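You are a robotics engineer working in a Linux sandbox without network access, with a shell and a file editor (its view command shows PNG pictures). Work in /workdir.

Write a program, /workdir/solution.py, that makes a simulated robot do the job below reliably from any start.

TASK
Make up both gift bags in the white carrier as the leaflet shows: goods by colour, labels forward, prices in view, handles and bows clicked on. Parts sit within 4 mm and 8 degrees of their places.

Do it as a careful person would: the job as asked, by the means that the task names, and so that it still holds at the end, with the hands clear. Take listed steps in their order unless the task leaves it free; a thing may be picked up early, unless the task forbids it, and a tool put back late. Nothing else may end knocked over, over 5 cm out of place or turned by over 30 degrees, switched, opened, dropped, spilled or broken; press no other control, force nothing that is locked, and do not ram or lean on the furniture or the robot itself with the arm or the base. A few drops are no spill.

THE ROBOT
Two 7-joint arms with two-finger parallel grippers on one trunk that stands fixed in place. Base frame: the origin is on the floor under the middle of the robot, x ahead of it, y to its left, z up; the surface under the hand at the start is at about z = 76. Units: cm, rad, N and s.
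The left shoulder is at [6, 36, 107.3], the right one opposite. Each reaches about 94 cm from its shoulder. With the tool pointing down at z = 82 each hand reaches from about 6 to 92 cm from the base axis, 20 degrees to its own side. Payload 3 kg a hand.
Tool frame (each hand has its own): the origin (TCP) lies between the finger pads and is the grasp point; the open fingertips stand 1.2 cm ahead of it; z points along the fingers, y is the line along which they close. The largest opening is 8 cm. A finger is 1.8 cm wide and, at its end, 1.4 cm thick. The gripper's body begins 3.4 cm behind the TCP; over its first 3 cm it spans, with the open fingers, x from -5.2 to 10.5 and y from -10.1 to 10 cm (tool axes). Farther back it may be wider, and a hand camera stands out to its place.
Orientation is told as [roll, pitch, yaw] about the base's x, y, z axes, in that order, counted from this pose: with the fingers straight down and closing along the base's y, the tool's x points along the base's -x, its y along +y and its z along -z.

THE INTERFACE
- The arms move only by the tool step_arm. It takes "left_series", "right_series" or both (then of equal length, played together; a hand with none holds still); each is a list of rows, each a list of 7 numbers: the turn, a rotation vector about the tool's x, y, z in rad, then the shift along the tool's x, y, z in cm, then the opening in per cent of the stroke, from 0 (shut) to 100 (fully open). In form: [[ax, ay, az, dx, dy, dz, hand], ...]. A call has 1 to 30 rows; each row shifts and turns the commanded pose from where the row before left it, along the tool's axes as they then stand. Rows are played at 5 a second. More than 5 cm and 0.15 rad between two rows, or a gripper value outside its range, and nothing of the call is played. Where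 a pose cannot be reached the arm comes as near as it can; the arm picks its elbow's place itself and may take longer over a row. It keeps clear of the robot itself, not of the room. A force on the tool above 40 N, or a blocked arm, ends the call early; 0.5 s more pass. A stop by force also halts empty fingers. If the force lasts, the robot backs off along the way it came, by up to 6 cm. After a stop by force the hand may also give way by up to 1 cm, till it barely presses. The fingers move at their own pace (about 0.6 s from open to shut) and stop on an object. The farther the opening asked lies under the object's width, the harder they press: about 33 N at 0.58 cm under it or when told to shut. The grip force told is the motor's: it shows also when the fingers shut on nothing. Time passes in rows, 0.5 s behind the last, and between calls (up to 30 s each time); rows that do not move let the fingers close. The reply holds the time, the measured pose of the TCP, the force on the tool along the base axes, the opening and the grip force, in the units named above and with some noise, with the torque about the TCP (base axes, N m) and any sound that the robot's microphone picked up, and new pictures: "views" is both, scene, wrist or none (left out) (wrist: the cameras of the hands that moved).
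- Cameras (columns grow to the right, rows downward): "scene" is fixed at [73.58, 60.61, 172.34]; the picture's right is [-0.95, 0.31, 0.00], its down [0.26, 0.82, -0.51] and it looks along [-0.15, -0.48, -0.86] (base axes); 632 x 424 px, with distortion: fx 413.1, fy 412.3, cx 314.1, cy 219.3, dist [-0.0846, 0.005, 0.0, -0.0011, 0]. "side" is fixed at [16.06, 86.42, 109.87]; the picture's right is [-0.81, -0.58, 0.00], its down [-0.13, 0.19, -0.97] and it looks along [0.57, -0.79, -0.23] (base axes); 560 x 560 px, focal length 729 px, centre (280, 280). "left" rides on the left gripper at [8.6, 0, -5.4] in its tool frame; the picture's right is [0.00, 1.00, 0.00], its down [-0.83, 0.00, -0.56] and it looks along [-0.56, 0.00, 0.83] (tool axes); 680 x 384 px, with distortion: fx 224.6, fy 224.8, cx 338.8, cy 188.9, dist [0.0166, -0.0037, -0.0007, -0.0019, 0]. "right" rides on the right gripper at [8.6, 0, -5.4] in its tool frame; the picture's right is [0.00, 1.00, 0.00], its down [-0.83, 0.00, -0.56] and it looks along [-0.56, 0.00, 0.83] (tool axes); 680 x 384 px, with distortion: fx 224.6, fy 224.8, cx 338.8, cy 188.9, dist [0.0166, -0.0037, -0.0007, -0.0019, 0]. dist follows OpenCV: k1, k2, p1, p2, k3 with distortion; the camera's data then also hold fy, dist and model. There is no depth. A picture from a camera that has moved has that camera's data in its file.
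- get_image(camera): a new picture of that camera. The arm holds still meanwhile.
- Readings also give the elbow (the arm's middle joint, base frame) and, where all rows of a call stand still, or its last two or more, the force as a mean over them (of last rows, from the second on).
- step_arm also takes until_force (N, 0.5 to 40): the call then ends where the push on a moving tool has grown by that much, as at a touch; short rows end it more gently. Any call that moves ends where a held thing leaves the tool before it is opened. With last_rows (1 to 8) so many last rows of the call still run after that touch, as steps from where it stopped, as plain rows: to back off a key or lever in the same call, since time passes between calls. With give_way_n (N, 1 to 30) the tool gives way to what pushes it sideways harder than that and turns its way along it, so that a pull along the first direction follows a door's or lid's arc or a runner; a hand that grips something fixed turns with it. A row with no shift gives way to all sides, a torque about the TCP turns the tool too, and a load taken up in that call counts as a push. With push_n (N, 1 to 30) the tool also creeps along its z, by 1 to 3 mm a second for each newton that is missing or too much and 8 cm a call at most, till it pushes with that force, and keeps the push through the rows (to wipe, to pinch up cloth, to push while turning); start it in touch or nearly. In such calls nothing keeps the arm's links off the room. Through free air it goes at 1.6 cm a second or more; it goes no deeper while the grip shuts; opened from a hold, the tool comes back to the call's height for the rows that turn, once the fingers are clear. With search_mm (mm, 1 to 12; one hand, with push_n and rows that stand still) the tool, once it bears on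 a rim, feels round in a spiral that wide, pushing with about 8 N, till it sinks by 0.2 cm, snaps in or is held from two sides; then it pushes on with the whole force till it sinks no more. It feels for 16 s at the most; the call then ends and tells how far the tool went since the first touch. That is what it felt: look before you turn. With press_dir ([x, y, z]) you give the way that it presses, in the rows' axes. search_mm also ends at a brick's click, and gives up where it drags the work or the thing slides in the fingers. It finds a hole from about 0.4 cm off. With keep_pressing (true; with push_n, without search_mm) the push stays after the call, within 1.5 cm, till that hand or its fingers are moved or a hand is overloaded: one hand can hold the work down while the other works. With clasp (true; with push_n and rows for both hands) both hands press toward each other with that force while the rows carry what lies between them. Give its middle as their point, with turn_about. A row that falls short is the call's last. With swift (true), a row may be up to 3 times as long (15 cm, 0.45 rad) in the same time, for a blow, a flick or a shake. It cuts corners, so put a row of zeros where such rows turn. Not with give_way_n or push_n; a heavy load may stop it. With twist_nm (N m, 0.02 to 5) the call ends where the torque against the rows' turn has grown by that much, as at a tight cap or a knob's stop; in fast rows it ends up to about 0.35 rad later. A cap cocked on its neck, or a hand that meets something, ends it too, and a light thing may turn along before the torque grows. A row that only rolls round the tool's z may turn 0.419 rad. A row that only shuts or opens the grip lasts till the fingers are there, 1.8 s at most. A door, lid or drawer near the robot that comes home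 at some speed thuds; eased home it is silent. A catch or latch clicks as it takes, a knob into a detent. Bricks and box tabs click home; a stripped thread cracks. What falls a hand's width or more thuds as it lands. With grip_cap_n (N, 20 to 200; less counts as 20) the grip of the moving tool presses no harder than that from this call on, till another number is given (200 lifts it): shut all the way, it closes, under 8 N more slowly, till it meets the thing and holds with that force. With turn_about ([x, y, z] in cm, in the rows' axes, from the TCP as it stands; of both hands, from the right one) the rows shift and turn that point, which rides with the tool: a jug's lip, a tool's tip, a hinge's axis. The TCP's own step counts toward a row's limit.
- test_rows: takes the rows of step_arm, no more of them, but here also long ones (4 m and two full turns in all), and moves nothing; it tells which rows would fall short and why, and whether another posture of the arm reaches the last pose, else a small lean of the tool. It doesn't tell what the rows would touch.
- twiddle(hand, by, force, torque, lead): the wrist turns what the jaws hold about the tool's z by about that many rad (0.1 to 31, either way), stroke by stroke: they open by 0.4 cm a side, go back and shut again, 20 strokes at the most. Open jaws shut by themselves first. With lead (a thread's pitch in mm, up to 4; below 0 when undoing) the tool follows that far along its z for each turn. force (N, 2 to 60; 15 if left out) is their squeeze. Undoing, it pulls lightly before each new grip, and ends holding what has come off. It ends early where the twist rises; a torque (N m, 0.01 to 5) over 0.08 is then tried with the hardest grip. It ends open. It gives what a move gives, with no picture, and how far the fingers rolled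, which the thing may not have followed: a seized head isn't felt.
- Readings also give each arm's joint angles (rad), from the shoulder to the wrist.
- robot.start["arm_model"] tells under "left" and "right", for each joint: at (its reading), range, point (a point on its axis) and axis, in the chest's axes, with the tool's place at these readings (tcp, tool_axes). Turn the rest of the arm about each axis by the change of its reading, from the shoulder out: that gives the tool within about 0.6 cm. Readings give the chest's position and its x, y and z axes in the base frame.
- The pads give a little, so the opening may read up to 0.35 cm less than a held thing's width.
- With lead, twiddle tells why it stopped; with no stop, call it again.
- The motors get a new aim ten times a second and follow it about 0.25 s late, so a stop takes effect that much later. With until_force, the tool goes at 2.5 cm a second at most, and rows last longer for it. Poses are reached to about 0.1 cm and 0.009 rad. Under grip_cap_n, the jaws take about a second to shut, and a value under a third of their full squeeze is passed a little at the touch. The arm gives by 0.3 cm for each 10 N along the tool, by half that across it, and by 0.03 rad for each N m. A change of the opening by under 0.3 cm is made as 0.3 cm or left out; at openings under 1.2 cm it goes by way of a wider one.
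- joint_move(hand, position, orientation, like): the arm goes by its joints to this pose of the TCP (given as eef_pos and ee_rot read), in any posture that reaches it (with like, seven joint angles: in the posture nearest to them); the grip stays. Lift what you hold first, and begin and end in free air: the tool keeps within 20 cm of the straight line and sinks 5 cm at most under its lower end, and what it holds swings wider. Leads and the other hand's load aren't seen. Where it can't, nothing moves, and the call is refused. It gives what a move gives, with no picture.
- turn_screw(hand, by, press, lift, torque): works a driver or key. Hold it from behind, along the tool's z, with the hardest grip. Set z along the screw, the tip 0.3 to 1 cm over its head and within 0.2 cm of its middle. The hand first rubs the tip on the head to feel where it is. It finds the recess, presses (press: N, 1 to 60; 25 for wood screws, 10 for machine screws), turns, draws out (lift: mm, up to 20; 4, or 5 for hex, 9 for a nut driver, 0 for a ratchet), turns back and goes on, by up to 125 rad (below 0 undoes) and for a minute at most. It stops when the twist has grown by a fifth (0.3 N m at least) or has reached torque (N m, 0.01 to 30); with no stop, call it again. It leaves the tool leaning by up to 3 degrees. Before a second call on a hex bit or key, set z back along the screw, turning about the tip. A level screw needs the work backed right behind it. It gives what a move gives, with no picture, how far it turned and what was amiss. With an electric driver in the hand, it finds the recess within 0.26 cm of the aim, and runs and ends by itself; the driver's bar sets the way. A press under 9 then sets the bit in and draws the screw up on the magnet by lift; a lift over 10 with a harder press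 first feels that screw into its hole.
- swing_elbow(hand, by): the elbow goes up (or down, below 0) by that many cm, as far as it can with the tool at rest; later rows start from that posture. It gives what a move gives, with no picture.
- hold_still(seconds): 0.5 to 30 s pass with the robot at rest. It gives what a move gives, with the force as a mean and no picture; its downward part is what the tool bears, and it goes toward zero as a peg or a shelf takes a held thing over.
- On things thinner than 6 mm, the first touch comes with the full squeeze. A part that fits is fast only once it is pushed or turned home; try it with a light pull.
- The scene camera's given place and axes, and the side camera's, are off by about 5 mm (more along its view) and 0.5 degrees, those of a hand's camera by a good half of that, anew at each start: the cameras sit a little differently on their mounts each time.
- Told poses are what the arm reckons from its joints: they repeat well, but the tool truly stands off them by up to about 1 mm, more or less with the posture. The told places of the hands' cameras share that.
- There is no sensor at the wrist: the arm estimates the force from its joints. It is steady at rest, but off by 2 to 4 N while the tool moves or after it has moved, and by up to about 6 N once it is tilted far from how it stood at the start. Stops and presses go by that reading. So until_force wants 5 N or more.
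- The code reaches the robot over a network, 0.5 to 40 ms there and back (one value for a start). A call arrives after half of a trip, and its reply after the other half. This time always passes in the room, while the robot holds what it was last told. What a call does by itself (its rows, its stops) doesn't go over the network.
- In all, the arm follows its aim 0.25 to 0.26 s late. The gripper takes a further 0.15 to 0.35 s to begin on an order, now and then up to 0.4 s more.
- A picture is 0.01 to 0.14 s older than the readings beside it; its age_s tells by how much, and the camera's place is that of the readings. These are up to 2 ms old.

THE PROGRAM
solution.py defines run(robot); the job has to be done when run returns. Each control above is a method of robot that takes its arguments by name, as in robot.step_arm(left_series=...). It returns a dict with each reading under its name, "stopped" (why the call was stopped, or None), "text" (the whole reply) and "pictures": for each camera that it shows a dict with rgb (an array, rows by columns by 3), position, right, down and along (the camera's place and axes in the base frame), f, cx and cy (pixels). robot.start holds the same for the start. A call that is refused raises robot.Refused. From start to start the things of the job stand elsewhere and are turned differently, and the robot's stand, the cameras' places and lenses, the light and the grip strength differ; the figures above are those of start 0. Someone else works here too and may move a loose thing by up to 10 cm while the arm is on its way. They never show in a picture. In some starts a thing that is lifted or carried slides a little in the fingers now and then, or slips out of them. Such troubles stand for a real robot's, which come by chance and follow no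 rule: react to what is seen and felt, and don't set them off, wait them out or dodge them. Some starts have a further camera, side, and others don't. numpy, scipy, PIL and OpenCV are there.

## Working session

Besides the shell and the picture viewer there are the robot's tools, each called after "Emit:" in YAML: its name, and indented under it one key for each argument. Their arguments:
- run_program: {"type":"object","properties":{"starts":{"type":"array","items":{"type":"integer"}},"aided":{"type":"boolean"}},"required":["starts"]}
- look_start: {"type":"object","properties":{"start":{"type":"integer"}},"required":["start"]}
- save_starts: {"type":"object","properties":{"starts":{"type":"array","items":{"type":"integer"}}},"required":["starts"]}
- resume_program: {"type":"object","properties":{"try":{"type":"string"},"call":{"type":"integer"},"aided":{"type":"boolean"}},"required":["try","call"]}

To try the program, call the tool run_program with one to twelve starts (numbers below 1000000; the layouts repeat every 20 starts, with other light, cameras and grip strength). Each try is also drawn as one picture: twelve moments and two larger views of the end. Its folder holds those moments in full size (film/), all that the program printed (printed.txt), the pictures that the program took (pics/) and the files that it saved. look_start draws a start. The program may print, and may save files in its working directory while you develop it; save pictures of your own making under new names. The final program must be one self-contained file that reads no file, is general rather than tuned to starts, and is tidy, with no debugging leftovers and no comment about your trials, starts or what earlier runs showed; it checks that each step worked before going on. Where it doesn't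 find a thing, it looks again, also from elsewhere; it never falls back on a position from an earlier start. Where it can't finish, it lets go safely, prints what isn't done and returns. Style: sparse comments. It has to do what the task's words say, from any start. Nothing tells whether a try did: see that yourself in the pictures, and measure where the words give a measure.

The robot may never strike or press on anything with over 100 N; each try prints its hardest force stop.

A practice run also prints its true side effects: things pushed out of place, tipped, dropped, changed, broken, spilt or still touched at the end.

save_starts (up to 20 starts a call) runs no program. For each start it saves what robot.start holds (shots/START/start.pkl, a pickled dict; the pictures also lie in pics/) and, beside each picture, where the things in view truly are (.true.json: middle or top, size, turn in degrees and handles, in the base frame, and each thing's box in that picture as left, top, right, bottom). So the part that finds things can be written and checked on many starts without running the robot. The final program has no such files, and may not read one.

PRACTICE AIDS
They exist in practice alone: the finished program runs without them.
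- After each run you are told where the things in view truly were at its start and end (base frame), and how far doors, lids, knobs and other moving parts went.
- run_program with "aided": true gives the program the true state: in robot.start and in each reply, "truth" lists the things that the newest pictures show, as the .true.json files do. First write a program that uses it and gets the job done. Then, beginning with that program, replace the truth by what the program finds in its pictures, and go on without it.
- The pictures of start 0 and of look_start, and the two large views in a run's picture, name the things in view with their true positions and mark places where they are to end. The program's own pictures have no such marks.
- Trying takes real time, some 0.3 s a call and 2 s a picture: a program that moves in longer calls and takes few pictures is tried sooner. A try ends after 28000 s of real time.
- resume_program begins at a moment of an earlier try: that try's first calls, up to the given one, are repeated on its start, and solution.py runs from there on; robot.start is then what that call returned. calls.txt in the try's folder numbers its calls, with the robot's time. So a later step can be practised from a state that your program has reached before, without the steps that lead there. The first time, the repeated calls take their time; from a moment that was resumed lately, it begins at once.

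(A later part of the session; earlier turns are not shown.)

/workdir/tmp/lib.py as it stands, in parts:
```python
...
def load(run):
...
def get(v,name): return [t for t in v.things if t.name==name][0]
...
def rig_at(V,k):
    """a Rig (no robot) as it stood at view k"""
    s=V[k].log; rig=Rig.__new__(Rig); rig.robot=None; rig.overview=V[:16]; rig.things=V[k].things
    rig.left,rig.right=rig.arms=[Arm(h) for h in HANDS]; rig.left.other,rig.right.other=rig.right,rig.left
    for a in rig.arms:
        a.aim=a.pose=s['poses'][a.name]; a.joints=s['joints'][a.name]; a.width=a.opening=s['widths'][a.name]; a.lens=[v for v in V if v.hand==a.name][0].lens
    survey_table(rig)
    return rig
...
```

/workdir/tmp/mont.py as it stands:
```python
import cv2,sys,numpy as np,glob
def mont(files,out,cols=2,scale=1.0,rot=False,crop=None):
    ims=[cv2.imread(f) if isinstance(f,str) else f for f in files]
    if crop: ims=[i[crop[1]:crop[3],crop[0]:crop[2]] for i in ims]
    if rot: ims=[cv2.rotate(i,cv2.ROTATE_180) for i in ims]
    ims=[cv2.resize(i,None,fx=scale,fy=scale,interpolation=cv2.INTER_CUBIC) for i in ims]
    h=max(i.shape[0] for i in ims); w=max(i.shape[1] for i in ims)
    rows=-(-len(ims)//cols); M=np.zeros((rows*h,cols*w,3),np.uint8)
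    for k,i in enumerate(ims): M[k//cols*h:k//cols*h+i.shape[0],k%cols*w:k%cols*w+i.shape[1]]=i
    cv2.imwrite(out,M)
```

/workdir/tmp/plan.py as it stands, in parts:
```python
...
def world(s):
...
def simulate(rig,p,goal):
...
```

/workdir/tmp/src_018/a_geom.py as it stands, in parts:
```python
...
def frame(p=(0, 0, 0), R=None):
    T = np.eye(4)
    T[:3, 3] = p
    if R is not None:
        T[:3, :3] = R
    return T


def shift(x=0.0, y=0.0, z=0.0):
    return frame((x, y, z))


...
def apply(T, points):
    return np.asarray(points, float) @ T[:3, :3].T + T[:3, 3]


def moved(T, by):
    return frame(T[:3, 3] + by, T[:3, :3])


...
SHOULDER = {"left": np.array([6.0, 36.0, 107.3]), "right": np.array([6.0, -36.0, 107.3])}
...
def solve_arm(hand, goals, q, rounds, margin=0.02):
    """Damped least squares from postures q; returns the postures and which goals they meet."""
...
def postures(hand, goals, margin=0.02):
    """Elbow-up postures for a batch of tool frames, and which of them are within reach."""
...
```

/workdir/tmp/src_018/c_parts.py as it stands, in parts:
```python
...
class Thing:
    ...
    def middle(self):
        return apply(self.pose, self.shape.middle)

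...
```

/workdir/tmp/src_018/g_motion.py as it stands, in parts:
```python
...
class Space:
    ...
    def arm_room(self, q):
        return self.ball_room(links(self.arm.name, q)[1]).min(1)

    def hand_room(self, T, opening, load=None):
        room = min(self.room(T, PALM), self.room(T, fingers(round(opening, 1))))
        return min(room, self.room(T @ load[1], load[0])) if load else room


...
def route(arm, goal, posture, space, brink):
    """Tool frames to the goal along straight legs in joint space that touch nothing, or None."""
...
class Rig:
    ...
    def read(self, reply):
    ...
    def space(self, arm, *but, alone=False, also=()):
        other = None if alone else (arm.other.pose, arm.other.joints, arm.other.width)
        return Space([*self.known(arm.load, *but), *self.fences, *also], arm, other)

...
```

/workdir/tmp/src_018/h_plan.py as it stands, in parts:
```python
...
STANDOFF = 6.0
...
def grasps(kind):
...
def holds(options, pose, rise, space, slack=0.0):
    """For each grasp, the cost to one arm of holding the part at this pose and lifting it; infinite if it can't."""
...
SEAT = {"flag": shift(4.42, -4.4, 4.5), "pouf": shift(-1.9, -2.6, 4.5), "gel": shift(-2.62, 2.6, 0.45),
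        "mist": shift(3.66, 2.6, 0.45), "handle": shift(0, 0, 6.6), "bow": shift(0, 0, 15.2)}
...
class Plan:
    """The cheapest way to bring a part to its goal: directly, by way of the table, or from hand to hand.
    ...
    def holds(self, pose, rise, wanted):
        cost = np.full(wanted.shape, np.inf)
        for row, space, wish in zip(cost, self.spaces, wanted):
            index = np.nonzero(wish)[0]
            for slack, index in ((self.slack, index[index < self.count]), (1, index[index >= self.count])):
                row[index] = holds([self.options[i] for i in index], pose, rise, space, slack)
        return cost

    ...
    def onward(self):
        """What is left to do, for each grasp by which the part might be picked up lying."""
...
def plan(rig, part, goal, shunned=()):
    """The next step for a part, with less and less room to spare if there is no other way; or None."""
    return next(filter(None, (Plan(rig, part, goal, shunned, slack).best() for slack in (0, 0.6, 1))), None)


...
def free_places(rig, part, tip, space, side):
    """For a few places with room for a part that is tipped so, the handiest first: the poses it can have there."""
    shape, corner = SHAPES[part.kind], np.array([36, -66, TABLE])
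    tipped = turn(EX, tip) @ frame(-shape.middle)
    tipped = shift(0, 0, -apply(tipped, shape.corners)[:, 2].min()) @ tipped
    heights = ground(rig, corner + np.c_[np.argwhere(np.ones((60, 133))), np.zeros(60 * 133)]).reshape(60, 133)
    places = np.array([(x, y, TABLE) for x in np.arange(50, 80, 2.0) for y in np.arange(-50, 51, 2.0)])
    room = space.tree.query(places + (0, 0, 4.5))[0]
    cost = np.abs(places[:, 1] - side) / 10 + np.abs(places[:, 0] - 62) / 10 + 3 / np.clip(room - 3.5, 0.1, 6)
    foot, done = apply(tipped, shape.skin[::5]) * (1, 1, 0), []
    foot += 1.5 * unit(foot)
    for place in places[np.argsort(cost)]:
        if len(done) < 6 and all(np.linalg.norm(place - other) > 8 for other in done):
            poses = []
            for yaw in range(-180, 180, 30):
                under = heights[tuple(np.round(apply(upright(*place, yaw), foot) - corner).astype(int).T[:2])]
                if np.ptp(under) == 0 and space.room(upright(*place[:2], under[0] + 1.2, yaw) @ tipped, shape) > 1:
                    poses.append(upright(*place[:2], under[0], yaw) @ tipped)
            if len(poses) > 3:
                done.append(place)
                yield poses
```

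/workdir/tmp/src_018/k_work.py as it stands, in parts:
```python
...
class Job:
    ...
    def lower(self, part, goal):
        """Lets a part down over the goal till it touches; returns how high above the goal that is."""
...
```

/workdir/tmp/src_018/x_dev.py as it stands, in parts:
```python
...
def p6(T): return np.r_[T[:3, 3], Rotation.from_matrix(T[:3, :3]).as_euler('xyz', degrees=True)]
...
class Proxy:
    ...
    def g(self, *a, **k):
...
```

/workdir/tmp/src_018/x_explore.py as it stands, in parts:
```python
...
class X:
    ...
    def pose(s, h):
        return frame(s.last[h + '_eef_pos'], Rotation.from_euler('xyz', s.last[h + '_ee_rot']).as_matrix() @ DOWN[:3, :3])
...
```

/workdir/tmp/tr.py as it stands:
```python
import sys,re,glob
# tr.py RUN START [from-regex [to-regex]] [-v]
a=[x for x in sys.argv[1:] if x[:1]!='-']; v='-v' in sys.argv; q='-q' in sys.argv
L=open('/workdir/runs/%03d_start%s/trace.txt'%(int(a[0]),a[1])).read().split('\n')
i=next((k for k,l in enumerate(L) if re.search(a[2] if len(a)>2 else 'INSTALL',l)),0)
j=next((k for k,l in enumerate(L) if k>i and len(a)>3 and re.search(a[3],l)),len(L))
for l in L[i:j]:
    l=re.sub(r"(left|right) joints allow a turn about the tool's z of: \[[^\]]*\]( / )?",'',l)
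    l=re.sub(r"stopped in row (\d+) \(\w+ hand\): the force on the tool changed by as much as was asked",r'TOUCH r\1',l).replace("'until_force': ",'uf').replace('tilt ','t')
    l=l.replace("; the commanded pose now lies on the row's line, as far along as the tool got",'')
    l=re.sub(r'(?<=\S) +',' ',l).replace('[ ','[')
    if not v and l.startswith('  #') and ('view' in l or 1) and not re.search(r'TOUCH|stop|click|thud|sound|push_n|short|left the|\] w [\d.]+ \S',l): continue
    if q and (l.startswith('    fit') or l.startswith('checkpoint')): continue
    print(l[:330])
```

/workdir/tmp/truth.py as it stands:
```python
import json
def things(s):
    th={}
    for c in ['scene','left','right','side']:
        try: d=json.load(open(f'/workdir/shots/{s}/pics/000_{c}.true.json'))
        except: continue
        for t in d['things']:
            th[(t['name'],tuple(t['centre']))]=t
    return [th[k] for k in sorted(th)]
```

```bash
cd /workdir && export OMP_NUM_THREADS=1 OPENBLAS_NUM_THREADS=1 && cat tmp/why.py; python tmp/why.py 'purple mist' 11 early; python tmp/map.py 11; ls shots/11 shots/11/pics 2>/dev/null
```

```text
import sys; A=sys.argv[1:]; __name__='x'
exec(open('tmp/plan.py').read())
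def why(rig,p,pose,rise,G,top=6):
    for arm in rig.arms:
        sp=rig.space(arm,p,alone=True); R=[]; T=pose@np.array([g.frame for g in G]); idx=np.nonzero(T[:,2,2]<.3)[0]
        sol=[postures(arm.name,X,.08) for X in (T[idx],shift(0,0,rise)@T[idx],T[idx]@shift(0,0,-6))]; ok=np.all([o for q,o in sol],0); ar=np.min([sp.arm_room(q) for q,o in sol],0)
        print(arm.name,'reachable',ok.sum(),'of',len(idx))
        for i,a in zip(idx[ok],ar[ok]):
            g,U=G[i],T[i]; F=fingers(round(g.opening,1))
            tips=min(sp.room(U@shift(0,0,-d),F) for d in (0,2)); palm=min(sp.room(W,PALM) for W in (U,U@shift(0,0,-6),moved(U,(0,0,rise))))
            R.append((min(tips-.12,palm-.5,a-.5),i,tips,palm,a))
        for _,i,tips,palm,a in sorted(R)[::-1][:top]:
            g,U=G[i],T[i]; who=lambda sh:min(rig.known(p)+rig.fences,key=lambda t:min(sh.clearance(W,apply(t.pose,t.shape.skin)) for W in (U,U@shift(0,0,-6)))).name
            print('   #%d u%d w%.1f tips %.2f(%s) palm %.2f(%s) arm %.1f'%(i,g.use,g.width,tips,who(fingers(round(g.opening,1))),palm,who(PALM),a),'z',U[:3,2],'y',U[:3,1],U[:3,3])
# why.py 'orange bow' LAYOUT [early]
rig,by=world(int(A[1]))
for k in ('tote','flag','pouf','gel','mist','handle','bow'):
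    for c in (('orange','purple') if k in('tote','flag','pouf') else COLOURS):
        if len(A)>2: break
        p=by[c+' '+k]
        if p.name==A[0]: A.append('x'); break
        p.pose=by['carrier'].pose@POCKETS[COLOURS.index(c)] if k=='tote' else by[c+(' handle' if k=='bow' else ' tote')].pose@SEAT[k]
p=by[A[0]]; print(p6(p.pose)); why(rig,p,p.pose,LIFT[p.kind],[g for g in grasps(p.kind) if g.use or p.kind!='mist'],4)
[ 90.19 -13.05  78.39  90.21   0.   178.18]
left reachable 0 of 1067
right reachable 36 of 1067
   #111 u2 w4.5 tips 0.33(carrier) palm 0.61(leaflet) arm 0.5 z [ 0.49  0.24 -0.84] y [ 0.87 -0.03  0.5 ] [89.64 -5.94 79.7 ]
   #89 u2 w4.5 tips 0.33(carrier) palm 0.81(carrier) arm 0.3 z [ 0.49  0.24 -0.84] y [ 0.87 -0.03  0.5 ] [89.58 -7.94 79.71]
   #19 u2 w4.5 tips 0.20(carrier) palm 0.17(carrier) arm 1.6 z [ 0.57 -0.02 -0.82] y [-0.82  0.02 -0.57] [89.44 -7.52 79.68]
   #20 u2 w4.5 tips 0.20(carrier) palm 0.17(carrier) arm 3.0 z [ 0.57 -0.02 -0.82] y [ 0.82 -0.02  0.57] [89.44 -7.52 79.68]
shots/11:
pics
start.pkl

shots/11/pics:
000_left.json
000_left.png
000_left.true.json
000_right.json
000_right.png
000_right.true.json
000_scene.json
000_scene.png
000_scene.true.json
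000_side.json
000_side.png
000_side.true.json
```

View /workdir/tmp/o.png

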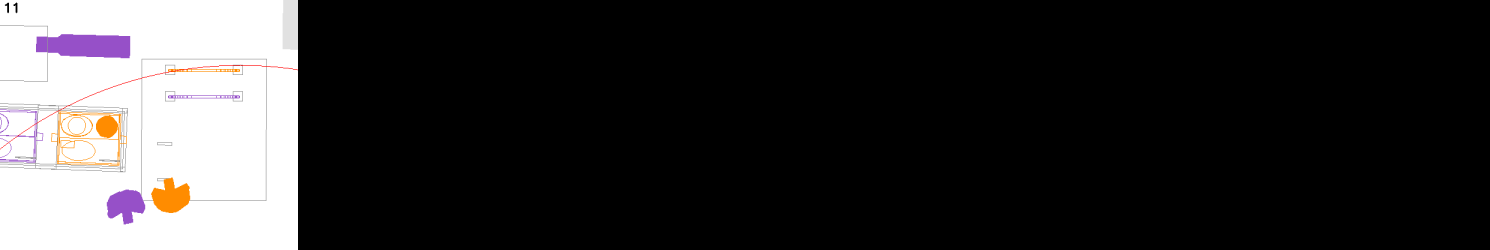

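View /workdir/shots/11/pics/000_scene.png

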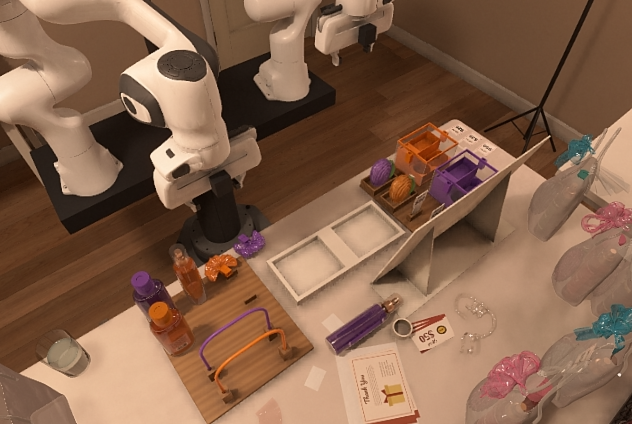

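```bash
cd /workdir && export OMP_NUM_THREADS=1 OPENBLAS_NUM_THREADS=1 && cat > tmp/r2.py <<'EOF'
import sys; __name__='x'
exec(open('tmp/plan.py').read())
rig,by=world(11); p=by['purple mist']
for slack in (0,.6,1):
    P=Plan(rig,p,None,(),slack); print(slack,[(k,i,round(P.now[k,i],1)) for k,i in np.argwhere(np.isfinite(P.now))])
G=grasps('mist'); idx=[111,89,19,20]; G2=[g for g in G if g.use]; T=p.pose@np.array([G2[i].frame for i in idx])
print(np.linalg.norm(T[:,:3,3]-20.7*T[:,:3,2]-SHOULDER['right'],axis=1))
for X in (T,shift(0,0,2.5)@T,T@shift(0,0,-6)):
    q,ok=postures('right',X,.08); print(ok,q)
q0=q; print(solve_arm('right',T,q0,12,.08))
EOF
python tmp/r2.py
```

```text
0 [(np.int64(1), np.int64(327), np.float64(6.6))]
0.6 [(np.int64(1), np.int64(305), np.float64(4.6)), (np.int64(1), np.int64(326), np.float64(5.5)), (np.int64(1), np.int64(327), np.float64(6.1))]
1 [(np.int64(1), np.int64(235), np.float64(5.4)), (np.int64(1), np.int64(236), np.float64(7.3)), (np.int64(1), np.int64(297), np.float64(5.2)), (np.int64(1), np.int64(305), np.float64(4.5)), (np.int64(1), np.int64(326), np.float64(5.3)), (np.int64(1), np.int64(327), np.float64(5.9))]
[78.32 77.64 77.93 77.93]
[ True  True  True  True] [[ 0.37  1.47 -0.07  0.57  0.23  0.53  1.75]
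 [ 0.35  1.37 -0.07  0.76  0.27  0.45  1.68]
 [ 0.4   1.39 -0.14  0.72 -0.26  0.49 -0.93]
 [ 0.58  1.46 -0.56  0.71  0.38  0.5   1.98]]
[ True  True  True  True] [[ 0.39  1.36 -0.11  0.71  0.28  0.51  1.72]
 [ 0.37  1.29 -0.08  0.84  0.3   0.45  1.67]
 [ 0.4   1.3  -0.13  0.81 -0.27  0.48 -0.93]
 [ 0.62  1.39 -0.59  0.8   0.43  0.5   1.93]]
[ True  True  True  True] [[ 0.34  1.09  0.    1.15  0.18  0.33  1.72]
 [ 0.3   1.06  0.03  1.21  0.17  0.31  1.69]
 [ 0.48  1.08 -0.2   1.18 -0.27  0.35 -0.88]
 [ 0.66  1.13 -0.45  1.19  0.2   0.34  2.  ]]
(array([[ 0.36,  1.47, -0.05,  0.57,  0.2 ,  0.53,  1.76],
       [ 0.34,  1.37, -0.03,  0.76,  0.21,  0.45,  1.7 ],
       [ 0.41,  1.39, -0.14,  0.72, -0.24,  0.49, -0.94],
       [ 0.57,  1.44, -0.52,  0.72,  0.32,  0.5 ,  2.  ]]), array([ True,  True,  True,  True]))
```

```bash
cd /workdir && export OMP_NUM_THREADS=1 OPENBLAS_NUM_THREADS=1 && sed -i 's/if len(poses) > 3:/if len(poses) > (1 if shape.radius > 9 else 3):/' src/h_plan.py && cat > tmp/r2.py <<'EOF'
import sys; __name__='x'
exec(open('tmp/plan.py').read())
rig,by=world(11); p=by['purple mist']
P=Plan(rig,p,None,(),.6)
for poses in free_places(rig,p,90,P.spaces[0],p.middle[1]):
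    for pose in poses:
        put=P.now+P.holds(pose,2.5,np.isfinite(P.now)); on=P.onward()
        print(apply(pose,p.shape.middle),p6(pose)[3:],put.min(),(P.holds(pose,2.5,np.isfinite(on))+on).min())
print(simulate(rig,p,None))
EOF
python tmp/r2.py
```

```text
[60.    4.   78.21] [ 90.   0. 180.] 9.353754625938748 7.273547209761039
[60.    4.   78.21] [90.  0.  0.] inf 7.1510704902381885
[ 66.   -48.    78.21] [ 90.   0. -90.] inf inf
[ 66.   -48.    78.21] [90.  0. 90.] inf inf
[ 74.   -50.    78.21] [  90.    0. -120.] inf 8.511748032360156
[ 74.   -50.    78.21] [ 90.   0. -90.] inf 7.567702718800655
[ 74.   -50.    78.21] [ 90.   0. -60.] inf inf
[ 74.   -50.    78.21] [90.  0. 60.] inf 7.487015108806898
[ 74.   -50.    78.21] [90.  0. 90.] inf 8.203971729668186
[ 74.   -50.    78.21] [ 90.   0. 120.] inf inf
[ 76.   -26.    79.01] [ 90.   0. -90.] inf inf
[ 76.   -26.    79.01] [90.  0. 90.] 8.925225022404788 inf
R(23.0 w4.5~)_60,4ly_L(6.5 w4.5)_60,4_
```

```bash
cd /workdir && export OMP_NUM_THREADS=1 OPENBLAS_NUM_THREADS=1 && cat > tmp/r1.py <<'EOF'
exec(open('tmp/lib.py').read())
V=load('runs/018_start65'); k=119
rig=rig_at(V,k); p=get(V[k],'purple bow'); goal=get(V[k],'purple handle').pose@SEAT['bow']
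st=plan(rig,p,goal); a=st.arm; a.opening=st.grasp.opening
T=p.pose@st.grasp.frame@shift(0,0,-STANDOFF); print(st.cost,p6(T),T[:3,2],a.joints,p6(a.pose),p6(a.other.pose))
sp=rig.space(a); q,ok=postures(a.name,[T],0.08); print(ok,q,sp.hand_room(T,a.opening),sp.arm_room(q))
for w in (a.opening,8):
    a.width=w; print(w,route(a,T,q[0],sp,rig.brink) is not None, sp.hand_room(T,w))
for d in (0,3,6,9,12,15,20): print(d,sp.hand_room(T@shift(0,0,-d),8),sp.hand_room(moved(T,(0,0,d)),8),sp.arm_room(postures(a.name,[T@shift(0,0,-d)])[0]))
EOF
python tmp/r1.py; python tmp/tr.py 18 65 'PURPLE BOW' 'ORANGE BOW' -v | head -20 | cut -c1-150
```

```text
5.396291575991199 [  56.17  -28.58   85.22 -172.5    -2.25  -23.22] [ 0.09  0.1  -0.99] [ 0.08  0.3   0.09  1.94  0.04  1.28 -3.  ] [  58.19  -26.39   95.13 -179.83   21.83    0.09] [  55.19  -22.76   89.96    2.21  -81.59 -152.21]
[ True] [[ 0.07  0.25  0.07  2.44  0.21  0.36 -2.79]] -2.7343909149841696 [-0.9]
3.2 False -2.7343909149841696
8 False -2.7343909149841696
0 -2.7343909149841696 -2.7343909149841696 [-0.9]
3 -1.365609085015835 -1.3936002596259365 [0.83]
6 -0.22353511276496962 -0.9536882911854105 [2.91]
9 -0.19065862253782884 0.05813258031431978 [5.2]
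12 1.3438025525307666 1.2318378540903594 [7.68]
15 3.0 3.0 [10.27]
20 3.0 3.0 [14.76]
PURPLE BOW INSTALL
checkpoint 396
 purple bow inspect
  #397 827.7 r 30 [66.89 -34.19 86.78] F [-2. -1.7 0.1] w 7.99 
  #398 view 100 r
  #399 833.6 r 26 [59.9 -37.64 90.3 ] F [-1. -0.9 0. ] w 7.99 
  #400 view 101 r
  #401 838.2 r 19 [58.43 -26.41 95.05] F [-0.7 0.2 1.6] w 7.99 
  #402 view 102 r
  #403 844.0 r 25 [53.41 -40.62 83.85] F [0. -0.2 0.4] w 7.99 
  #404 view 103 r
  #405 850.2 r 27 [58.36 -26.43 95.03] F [-1.8 -0.5 2.1] w 7.99 
  #406 view 104 r
    find purple bow True s0.57 [56.82 -28.02 78.70|102.9 8.1 -114.1] err [-0.05 0.07 -0.07] yaw 2.9 t102.7/95
 purple bow fetch right pass c5.8 w1.8 [0.00 0.49 0.05|0.0 78.2 -90.0]
   !! fetch Trouble no free way for the right hand
 purple bow inspect
  #407 860.2 r 2 [58.31 -26.36 95.14] F [-2.1 -0.4 1.7] w 7.99 
  #408 view 105 r
  #409 864.8 r 19 [59.81 -37.51 90.31] F [-0.9 -1.5 -0.2] w 7.99 
```

```bash
cd /workdir && export OMP_NUM_THREADS=1 OPENBLAS_NUM_THREADS=1 && cat > tmp/r1.py <<'EOF'
exec(open('tmp/lib.py').read())
V=load('runs/018_start65')
for k in (99,100,104,124):
    rig=rig_at(V,k); a=rig.left; sp=rig.space(a); q=postures('left',[a.home])[0][0]
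    print(k,V[k].tag,p6(a.pose),a.joints,p6(rig.right.pose)[:3],'room',sp.hand_room(a.pose,8),sp.arm_room(a.joints[None]),route(a,a.home,q,sp,rig.brink) is not None, route(a,a.home,q,rig.space(a,alone=True),rig.brink) is not None)
EOF
python tmp/r1.py
```

```text
99 orange handle verify [  55.18  -22.77   89.95    2.1   -81.59 -152.21] [ 1.31  1.33 -0.32  0.88 -1.33  1.63 -0.97] [ 68.88 -14.9  105.54] room 3.0 [4.46] False True
100 purple bow inspect [  55.17  -22.79   89.95    2.1   -81.59 -152.21] [ 1.31  1.33 -0.32  0.88 -1.33  1.63 -0.97] [ 66.89 -34.19  86.78] room 3.0 [3.04] True True
104 purple bow inspect [  55.19  -22.76   89.96    2.21  -81.59 -152.21] [ 1.31  1.33 -0.32  0.89 -1.33  1.63 -0.97] [ 58.36 -26.43  95.03] room 2.484411141786618 [4.39] False True
124 orange bow inspect [  55.18  -22.78   89.95    2.1   -81.59 -152.21] [ 1.31  1.33 -0.32  0.89 -1.33  1.63 -0.97] [ 69.15 -30.96  89.38] room 2.687848564051224 [4.41] True True
```

```bash
cd /workdir && cat > tmp/heights.py <<'EOF'
import sys,re,glob,collections
H=collections.defaultdict(list); E=collections.defaultdict(list)
for f in sorted(sum([glob.glob('/workdir/runs/%03d_*/trace.txt'%int(r)) for r in sys.argv[1:]],[])):
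    cur=[]
    for l in open(f):
        m=re.match(r'\w* ?(\w+) INSTALL',l) or re.match(r'(FLAG) INSTALL',l)
        if 'INSTALL' in l: kind=l.split()[-2].lower(); cur=[]; H[kind].append(cur)
        if l.startswith('   height'): cur.append(l.split()[1])
        m=re.search(r"until_force': (\d+).*heard: snap",l)
        if m: cur.append('!'+m.group(1))
for k,v in H.items(): print(k,' '.join('/'.join(c) for c in v))
EOF
python tmp/heights.py 18; for s in 60 63 65 79; do python tmp/tr.py 18 $s | grep -E "^ = |!!|verify$|plan took" | awk '{printf "%s; ", $0}' | sed 's/ real [0-9]*s//g; s/True//g; s/[a-z]* *[a-z]* verify;//g; s/  */ /g' | cut -c1-900; echo; done; grep -c LOST runs/018*/trace.txt
```

```text
tote 0.10 0.06 0.04 0.86/0.96/0.00 0.02 0.01 0.03 -0.01
flag 0.08 0.02 0.11 0.05 0.10 0.05 0.05 0.03
pouf -0.06 -0.07 -0.08 -0.05 -0.14 -0.14 -0.09 0.05
gel -0.05 -0.09 0.01 -0.00 -0.07 -0.02 -0.00 0.01
mist -0.01 0.07 -0.03 0.08 0.04 0.03/0.02  -0.05 0.09/0.06
handle !6/0.02 -0.01/!13 0.19/!13 0.13/!13 0.15/!13 0.15/!13 0.06/!13 0.22/!13
bow 0.75/1.14/0.62/!21 0.17/!13 0.24/!13 0.76/0.80/0.76/0.70/0.43/0.86/1.16/0.85/0.85/0.85/0.90/0.89/1.26/0.89/0.86 0.16/!13  0.24/!13 0.26/!13 0.19/!13 0.18/!13
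 = orange tote [0.01 0.05 0.01|0.1 0.2 -0.1] ; = purple tote [-0.01 0.03 0.06|-0.1 0.1 -0.1] ; = flag [-0.04 0.12 0.08|3.1 -0.3 -0.2] ; = orange pouf [0.04 -0.06 0.06|-0.1 -0.2 0.0] ; = flag [0.04 -0.09 0.07|-3.4 0.1 -0.3] ; = purple pouf [0.08 0.14 0.05|0.8 0.2 -0.9] ; = purple gel [-0.28 -0.02 -0.11|-0.5 0.5 1.5] ; = orange gel [-0.01 -0.41 -0.07|-1.3 -0.1 -1.5] ; = purple mist [0.10 0.08 0.02|0.7 -0.3 1.4] ; = orange mist [0.05 -0.31 0.03|-0.4 -0.3 0.6] ; = purple handle [0.01 -0.00 -0.12|0.1 -0.1 0.0] ; = orange handle [0.01 0.00 -0.13|0.2 1.3 -0.0] ; = purple bow [0.62 -0.00 0.06|0.2 0.8 1.6] ; = orange bow [-0.15 -0.06 0.04|1.1 -0.5 0.1] ; 

 = orange tote [0.07 -0.01 0.04|-0.1 0.3 -0.3] ; = purple tote [0.03 -0.14 0.07|-0.3 0.2 0.1] ; = flag [-0.01 0.01 0.12|-2.9 -0.5 -0.5] ; = orange pouf [-0.04 0.27 -0.00|3.2 -0.2 0.4] ; = flag [-0.09 0.18 0.05|3.4 -0.1 0.6] ; = purple pouf [-0.06 0.07 -0.02|-0.2 1.2 -1.5] ; = purple gel [-0.11 -0.24 -0.03|-1.0 0.8 -1.4] ; = orange gel [0.09 0.49 -0.05|1.8 -0.1 -1.6] ; = purple mist [-0.24 -0.14 0.04|-0.5 0.4 1.7] ; = orange mist [-0.01 -0.41 0.11|-0.8 0.1 -1.2] ; = purple handle [-0.20 -0.06 -0.09|-0.2 0.2 0.8] ; = orange handle [0.07 -0.06 -0.06|-0.2 -0.3 0.1] ; = purple bow [-0.01 -0.06 -0.22|1.2 1.1 -2.9] ; !! hand_over Astray the orange bow is not where it was; !! seat Trouble the orange bow did not go in; !! seat Trouble the orange bow did not go in; !! seat Trouble the orange bow did not go in; = orange bow [-0.24 0.03 0.86|0.3 0.1 -0.1] False; = orange bow [-0.38 -0.01 0.01|1.9 0.

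 = orange tote [0.05 -0.03 0.02|0.0 -0.0 -0.6] ; = purple tote [-0.02 0.04 -0.00|0.0 0.0 0.8] ; = flag [0.01 0.14 0.12|3.9 -0.1 -0.1] ; = orange pouf [0.07 0.44 0.06|3.3 -1.5 1.9] ; = flag [-0.04 0.22 0.06|0.1 -0.1 0.2] ; = purple pouf [-0.03 0.10 0.03|0.6 1.3 0.3] ; = purple gel [0.35 0.09 -0.06|0.8 -1.2 -1.2] ; = orange gel [0.38 -0.39 -0.05|-1.4 -2.0 0.4] ; = purple mist [0.13 -0.18 -0.03|-1.0 -0.8 -1.2] ; = orange mist [-0.12 -0.32 0.06|-0.5 0.4 0.1] ; = purple handle [-0.02 -0.01 -0.02|0.1 0.2 0.1] ; = orange handle [0.02 -0.03 -0.07|-0.0 0.3 0.3] ; !! fetch Trouble no free way for the right hand; !! fetch Trouble no free way for the right hand; !! fetch Trouble no free way for the right hand; !! fetch Trouble no free way for the right hand; = purple bow [30.55 -12.35 -19.80|103.8 7.5 -23.6] False; !! rest Trouble stopped in row 11 (right hand): the held thing left the tool; the com

 = purple mist None False; = orange tote [0.13 -0.13 0.03|-0.6 -0.0 0.1] ; = purple tote [0.04 0.09 -0.00|-0.1 -0.0 -0.0] ; = flag [-0.01 0.03 0.10|0.7 -0.1 0.2] ; = orange pouf [0.10 0.18 0.09|2.1 -0.1 -0.7] ; = flag [-0.00 0.00 0.06|2.0 0.0 0.3] ; = purple pouf [-0.52 0.11 0.04|1.6 2.4 -0.4] ; = purple gel [0.11 0.71 -0.02|2.6 -0.5 -3.1] ; = orange gel [0.16 -0.27 -0.09|-0.5 -0.1 -3.1] ; = purple mist [-0.03 -0.22 -0.01|-0.9 -0.1 0.3] ; = orange mist [-0.00 -0.30 0.07|-0.3 0.0 -0.1] ; = purple handle [0.13 -0.04 -0.06|-0.3 -0.4 -0.1] ; = orange handle [-0.02 -0.04 -0.12|-0.1 0.1 0.2] ; !! fetch Astray the purple bow slipped out of the hand; = purple bow [-0.02 0.00 0.04|0.0 1.2 -3.2] ; = orange bow [-0.12 0.10 0.10|2.0 -0.7 -1.8] ; 

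runs/018_start60/trace.txt:0
runs/018_start63/trace.txt:2
runs/018_start65/trace.txt:3
runs/018_start79/trace.txt:2
```

```bash
cd /workdir && for s in 60 63 65 79; do for c in ORANGE PURPLE; do python tmp/tr.py 18 $s "$c POUF" ' = ' | grep -E "seat|fit|verify|height" | tail -7 | grep -E "fit" | cut -c9-150; echo; done; done; python tmp/tr.py 18 79 "PURPLE POUF" ' = ' -v | tail -22 | cut -c1-130
```

```text
[38, 39, 40] orange pouf s0.80/0.78/0.80 n146 d [-0.11 -0.08 0.03|-0.3 0.1 -2.1] err [-0.02 -0.19 -0.11] yaw -1.2 t0.3/0 
[38, 39, 40] orange tote s0.56/0.57/0.56 n959 d [0.03 0.11 0.13|-0.2 -0.0 0.1] err [0.05 -0.07 0.01] yaw 0.1 t0.2/0 
[41, 42] orange pouf s0.80/0.76/0.80 n66 d [0.01 -0.02 0.13|-0.2 0.1 0.0] err [-0.07 -0.25 0.03] yaw -1.8 t0.3/0 
[41, 42] orange tote s0.62/0.63/0.62 n697 d [-0.01 0.03 -0.00|-0.2 0.2 0.1] err [0.07 -0.06 0.01] yaw 0.2 t0.3/0 

[49, 50, 51] purple pouf s0.80/0.79/0.80 n143 d [-0.08 -0.08 0.02|-0.2 0.2 -0.2] err [-0.06 -0.23 -0.06] yaw 0.1 t0.4/0 
[49, 50, 51] purple tote s0.69/0.69/0.69 n1276 d [0.03 0.03 0.05|-0.1 -0.1 -0.1] err [0. -0.1 0.06] yaw 0.1 t0.2/0 
[52, 53] purple pouf s0.82/0.77/0.82 n73 d [0.03 0.09 0.09|0.8 0.1 -1.0] err [-0.02 -0.21 0.03] yaw -0.9 t0.9/0 
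[52, 53] purple tote s0.69/0.69/0.69 n835 d [-0.02 0.01 -0.02|0.1 -0.0 -0.0] err [-0. -0.09 0.04] yaw 0.1 t0.1/0 

[35, 36, 37] orange pouf s0.72/0.73/0.72 n133 d [-0.01 -0.05 -0.03|0.8 0.3 1.5] err [-0.07 -0.03 -0.15] yaw 2.1 t1.2/1 
[35, 36, 37] orange tote s0.62/0.61/0.62 n1092 d [0.01 0.14 0.04|-0.0 0.0 -0.1] err [-0.04 0.1 0.03] yaw 0.3 t0.1/0 
[38, 39] orange pouf s0.71/0.66/0.71 n59 d [-0.11 -0.08 0.08|3.0 -0.1 0.5] err [-0.03 -0.05 -0.02] yaw 2.7 t3.2/0 
[38, 39] orange tote s0.66/0.65/0.66 n709 d [-0.03 -0.03 0.01|-0.0 0.0 0.1] err [-0.07 0.13 0.03] yaw 0.3 t0.1/0 

[47, 48, 49] purple pouf s0.77/0.74/0.77 n145 d [-0.04 -0.12 -0.06|-1.2 0.8 1.8] err [-0.1 -0.13 -0.08] yaw 1.8 t1.6/1 
[47, 48, 49] purple tote s0.79/0.78/0.79 n1234 d [0.07 0.02 0.04|-0.1 -0.0 -0.2] err [-0.14 0.08 0.04] yaw -0.1 t0.1/0 
[50, 51] purple pouf s0.77/0.70/0.77 n88 d [-0.01 0.07 0.07|-0.4 1.0 -1.3] err [-0.18 0.03 0.01] yaw 0.5 t1.2/0 
[50, 51] purple tote s0.82/0.83/0.82 n844 d [-0.05 -0.02 0.03|-0.1 -0.0 0.1] err [-0.17 0.13 0.07] yaw -0.0 t0.1/0 

[35, 36, 37] orange pouf s0.71/0.70/0.71 n130 d [-0.23 -0.14 0.02|0.0 -0.5 2.5] err [-0.06 -0.18 -0.23] yaw 4.0 t0.8/2 
[35, 36, 37] orange tote s0.49/0.50/0.49 n822 d [0.01 0.03 0.05|-0.0 0.1 0.3] err [-0.02 -0.13 -0.01] yaw -0.3 t0.1/0 
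[38, 39] orange pouf s0.67/0.65/0.67 n63 d [-0.19 0.08 0.19|3.0 -1.3 1.6] err [-0.1 -0.22 -0.01] yaw 6.5 t3.5/0 
[38, 39] orange tote s0.62/0.62/0.62 n726 d [-0.05 -0.07 0.00|-0.1 0.0 -0.1] err [-0.09 -0.07 -0.01] yaw -0.4 t0.1/0 

[47, 48, 49] purple pouf s0.64/0.61/0.43/0.64 n122 d [-0.01 -0.14 -0.16|-0.1 1.1 -3.7] err [-0.07 -0.22 -0.16] yaw -2.8 t1.3/0 
[47, 48, 49] purple tote s0.72/0.70/0.72 n1374 d [-0.03 0.06 0.06|-0.3 -0.0 -0.1] err [-0.06 0. 0.03] yaw -0.4 t0.3/0 
[50, 51] purple pouf s0.63/0.54/0.63 n62 d [-0.01 0.04 0.16|0.2 1.0 0.4] err [-0.12 -0.15 -0.01] yaw -2.1 t1.4/0 
[50, 51] purple tote s0.78/0.78/0.78 n814 d [-0.05 0.01 -0.02|-0.2 -0.0 -0.0] err [-0.08 0.05 0. ] yaw -0.4 t0.2/0 

[48, 49, 50] orange pouf s0.75/0.74/0.75 n131 d [-0.14 -0.09 0.06|0.3 0.2 -1.4] err [-0.03 -0.16 -0.17] yaw 0.9 t0.4/1 
[48, 49, 50] orange tote s0.63/0.64/0.63 n964 d [-0.03 0.05 0.03|0.1 -0.2 -0.0] err [0.06 0.02 0.03] yaw 0.2 t0.2/0 
[51, 52] orange pouf s0.74/0.74/0.74 n60 d [0.03 -0.10 0.17|1.8 -0.2 -0.8] err [-0.15 -0.24 0.06] yaw -0.5 t2.0/0 
[51, 52] orange tote s0.63/0.64/0.63 n731 d [-0.06 -0.03 -0.02|-0.1 0.1 0.0] err [-0.07 0.07 0.01] yaw 0.2 t0.1/0 

[59, 60, 61] purple pouf s0.72/0.70/0.72 n138 d [0.03 -0.09 0.04|0.9 -2.7 -1.1] err [0.01 -0.14 0.02] yaw -0.5 t2.9/1 
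[59, 60, 61] purple tote s0.74/0.74/0.74 n1233 d [0.01 0.03 0.02|-0.1 -0.1 -0.0] err [0.02 -0.02 0.03] yaw -0.0 t0.1/0 
[62, 63] purple pouf s0.74/0.74/0.74 n70 d [-0.35 -0.10 0.02|1.2 2.2 -0.4] err [-0.04 -0.08 0.04] yaw 0.6 t2.8/0 
[62, 63] purple tote s0.78/0.79/0.78 n786 d [-0.03 -0.06 0.01|-0.2 0.1 0.0] err [-0.04 0. 0.04] yaw -0.0 t0.2/0 

  #220 view 60 r
  #221 478.9 r 30 [39.79 -43.89 112. ] F [1.3 0.8 1. ] w 8.01 
  #222 485.4 r 30 [53.34 -8.07 99.77] F [-2.6 0.4 -2. ] w 8.01 
  #223 490.7 r 24 [51.39 18.94 88.63] F [-4.5 -0.1 -4.5] w 8.01 
  #224 view 61 r
    fit [59, 60, 61] purple pouf s0.72/0.70/0.72 n138 d [0.03 -0.09 0.04|0.9 -2.7 -1.1] err [0.01 -0.14 0.02] yaw -0.5 t2.9/1 
    fit [59, 60, 61] purple tote s0.74/0.74/0.74 n1233 d [0.01 0.03 0.02|-0.1 -0.1 -0.0] err [0.02 -0.02 0.03] yaw -0.0 t0.1/0 
  #225 492.0 l 2 [66.64 19.44 95.72] F [0.4 0.6 0.9] w 3.66 
  #226 492.9 l 2 {uf6} [66.65 19.45 95.69] F [-0.5 0.4 0.4] w 3.66 
  #227 494.9 l 7 {uf6} [66.65 19.45 92.95] F [0.2 0.8 2.2] w 3.66 
  #228 496.2 l 4 {uf6} [66.68 19.42 92.04] F [1.8 0.1 2.8] w 3.66 
  #229 498.1 l 7 {uf6} [66.63 19.48 91.02] F [-0.1 0.6 2. ] w 3.66 
  #230 499.4 l 4 {uf6} [66.73 19.46 89.9 ] F [-0.2 0.2 1.8] w 3.66 
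  #231 501.4 l 10 {uf6} [66.69 19.43 89.31] F [0.7 0.2 2.2] w 3.66 TOUCH r7
   height 0.05
  #232 502.7 l 2 [66.69 19.44 89.31] F [0.7 0.2 1.9] w 5.36 
  #233 504.4 l 6 [66.77 19.21 95.26] F [-0.7 0.1 -1.2] w 5.36 
 purple pouf verify
  #234 view 62 l
  #235 view 63 r
    fit [62, 63] purple pouf s0.74/0.74/0.74 n70 d [-0.35 -0.10 0.02|1.2 2.2 -0.4] err [-0.04 -0.08 0.04] yaw 0.6 t2.8/0 
    fit [62, 63] purple tote s0.78/0.79/0.78 n786 d [-0.03 -0.06 0.01|-0.2 0.1 0.0] err [-0.04 0. 0.04] yaw -0.0 t0.2/0 
```

```bash
cd /workdir && python tmp/tr.py 18 65 "ORANGE MIST" ' = ' | cut -c1-170;  python tmp/tr.py 18 63 "PURPLE TOTE" ' = ' | cut -c1-170
```

```text
ORANGE MIST INSTALL
checkpoint 270
 orange mist fetch right seat c0.6 w3.1 [0.00 0.00 17.50|180.0 0.0 -15.0]
    fit [70] orange mist s0.50/0.52 n107 d [-0.01 0.03 0.06|-0.2 -0.1 -0.2] err [0.05 -0.05 0.07] yaw 0.3 t0.2/0 
 orange mist seat
    fit [71, 72, 73] orange mist s0.66/0.61/0.66 n461 d [0.04 -0.00 -0.07|1.2 -0.0 -0.8] err [-0.04 -0.04 0.01] yaw -0.3 t1.6/1 
    fit [71, 72, 73] orange tote s0.60/0.59/0.60 n782 d [0.07 -0.08 -0.10|-0.1 -0.1 0.0] err [-0.17 -0.08 -0. ] yaw 0.0 t0.2/0 
  #292 604.2 r 10 {uf6} [71.79 -18.32 95.09] F [-0.5 0.6 -1.4] w 3.1 TOUCH r7
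   height 0.03
 orange mist verify
    fit [74, 75] orange mist s0.63/0.59/0.63 n214 d [0.00 -0.48 0.07|-1.9 -0.0 -0.3] err [-0.38 -0.1 0.09] yaw -0.5 t1.9/0 
    fit [74, 75] orange tote s0.58/0.62/0.58 n438 d [-0.02 0.05 -0.02|-0.0 0.0 -0.2] err [-0.02 -0.07 -0.03] yaw -0.2 t0.0/0 
    fit [74, 75, 76, 77, 78] orange mist s0.57/0.56/0.57 n477 d [-0.19 -0.29 0.06|-0.9 1.0 0.7] err [-0.19 0.09 0.08] yaw 0.5 t1.4/0 
    fit [74, 75, 76, 77, 78] orange tote s0.57/0.58/0.57 n1036 d [-0.02 0.06 0.01|-0.2 0.1 -0.1] err [-0.02 -0.06 0.01] yaw -0.1 t0.3/0 
 orange mist fetch right seat c0.6 w3.1 [0.00 0.00 17.50|180.0 0.0 -15.0]
    fit [79] orange mist s0.53/0.55 n88 d [0.03 -0.01 0.03|-0.2 0.0 -0.0] err [-0.24 0.08 0.12] yaw 0.5 t1.3/0 
 orange mist seat
    fit [80, 81, 82] orange mist s0.66/0.60/0.66 n455 d [0.13 0.07 -0.15|1.4 -0.9 -1.2] err [-0.05 -0.04 -0.05] yaw -0.2 t1.8/1 
    fit [80, 81, 82] orange tote s0.61/0.60/0.61 n791 d [0.02 -0.11 -0.03|-0.1 -0.0 -0.2] err [-0.15 -0.08 -0.02] yaw -0.3 t0.1/0 
  #328 682.3 r 10 {uf6} [71.6 -18.56 95.02] F [-0.6 0.8 -0.8] w 3.1 TOUCH r7
   height 0.02
 orange mist verify
    fit [83, 84] orange mist s0.63/0.58/0.63 n218 d [0.03 -0.44 0.07|-1.6 -0.0 -0.6] err [-0.39 -0.15 0.07] yaw 0.2 t1.9/0 
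    fit [83, 84] orange tote s0.58/0.63/0.58 n455 d [0.04 0.02 -0.01|0.0 0.1 -0.3] err [-0.03 -0.13 -0.03] yaw -0.5 t0.1/0 
    fit [83, 84, 85, 86, 87] orange mist s0.58/0.55/0.58 n487 d [-0.10 -0.19 0.06|-0.3 0.4 -0.1] err [-0.15 -0.01 0.06] yaw 0.6 t0.7/0 
    fit [83, 84, 85, 86, 87] orange tote s0.59/0.59/0.59 n1070 d [0.00 0.07 0.03|-0.1 0.0 -0.2] err [0.02 -0.09 0. ] yaw -0.5 t0.1/0 
PURPLE TOTE INSTALL
checkpoint 59
 purple tote fetch left seat c0.6 w0.3 [0.00 -5.20 8.60|180.0 0.0 180.0]
    fit [22] purple tote s0.77/0.69 n533 d [0.03 0.10 0.05|-0.1 -0.0 0.0] err [-0.02 0.1 0.04] yaw 0.1 t0.1/0 
 purple tote seat
    fit [23, 24, 25] purple tote s0.67/0.66/0.67 n1109 d [0.03 -0.03 -0.04|0.0 -0.1 0.0] err [-0. 0.08 -0.11] yaw 0.2 t0.1/0 
    fit [23, 24, 25] carrier s0.89/0.89/0.89 n705 d [0.11 0.00 0.03|-0.0 -0.0 0.1] err [0.02 0.02 -0.05] yaw -0.1 t0.0/0 
  #80 167.6 l 7 {uf6} [73.4 13.22 86.41] F [0.5 0.5 0.3] w 0.3 TOUCH r7
   height 0.86
  #84 172.4 l 7 {uf6} [73.46 13.14 86.56] F [-1. 1.4 0.8] w 0.3 TOUCH r7
   height 0.96
  #90 180.1 l 10 {uf6} [73.26 13.2 85.59] F [-1.7 -0.7 3.5] w 0.3 TOUCH r7
   height 0.00
 purple tote verify
    fit [26, 27] purple tote s0.69/0.68/0.69 n957 d [0.02 -0.00 0.04|0.1 0.1 -0.1] err [-0.06 0.04 -0. ] yaw -0.2 t0.0/0 
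    fit [26, 27] carrier s0.87/0.89/0.87 n389 d [-0.01 -0.03 -0.00|0.2 -0.1 -0.1] err [-0.01 0.03 -0.05] yaw -0.2 t0.3/0 
```

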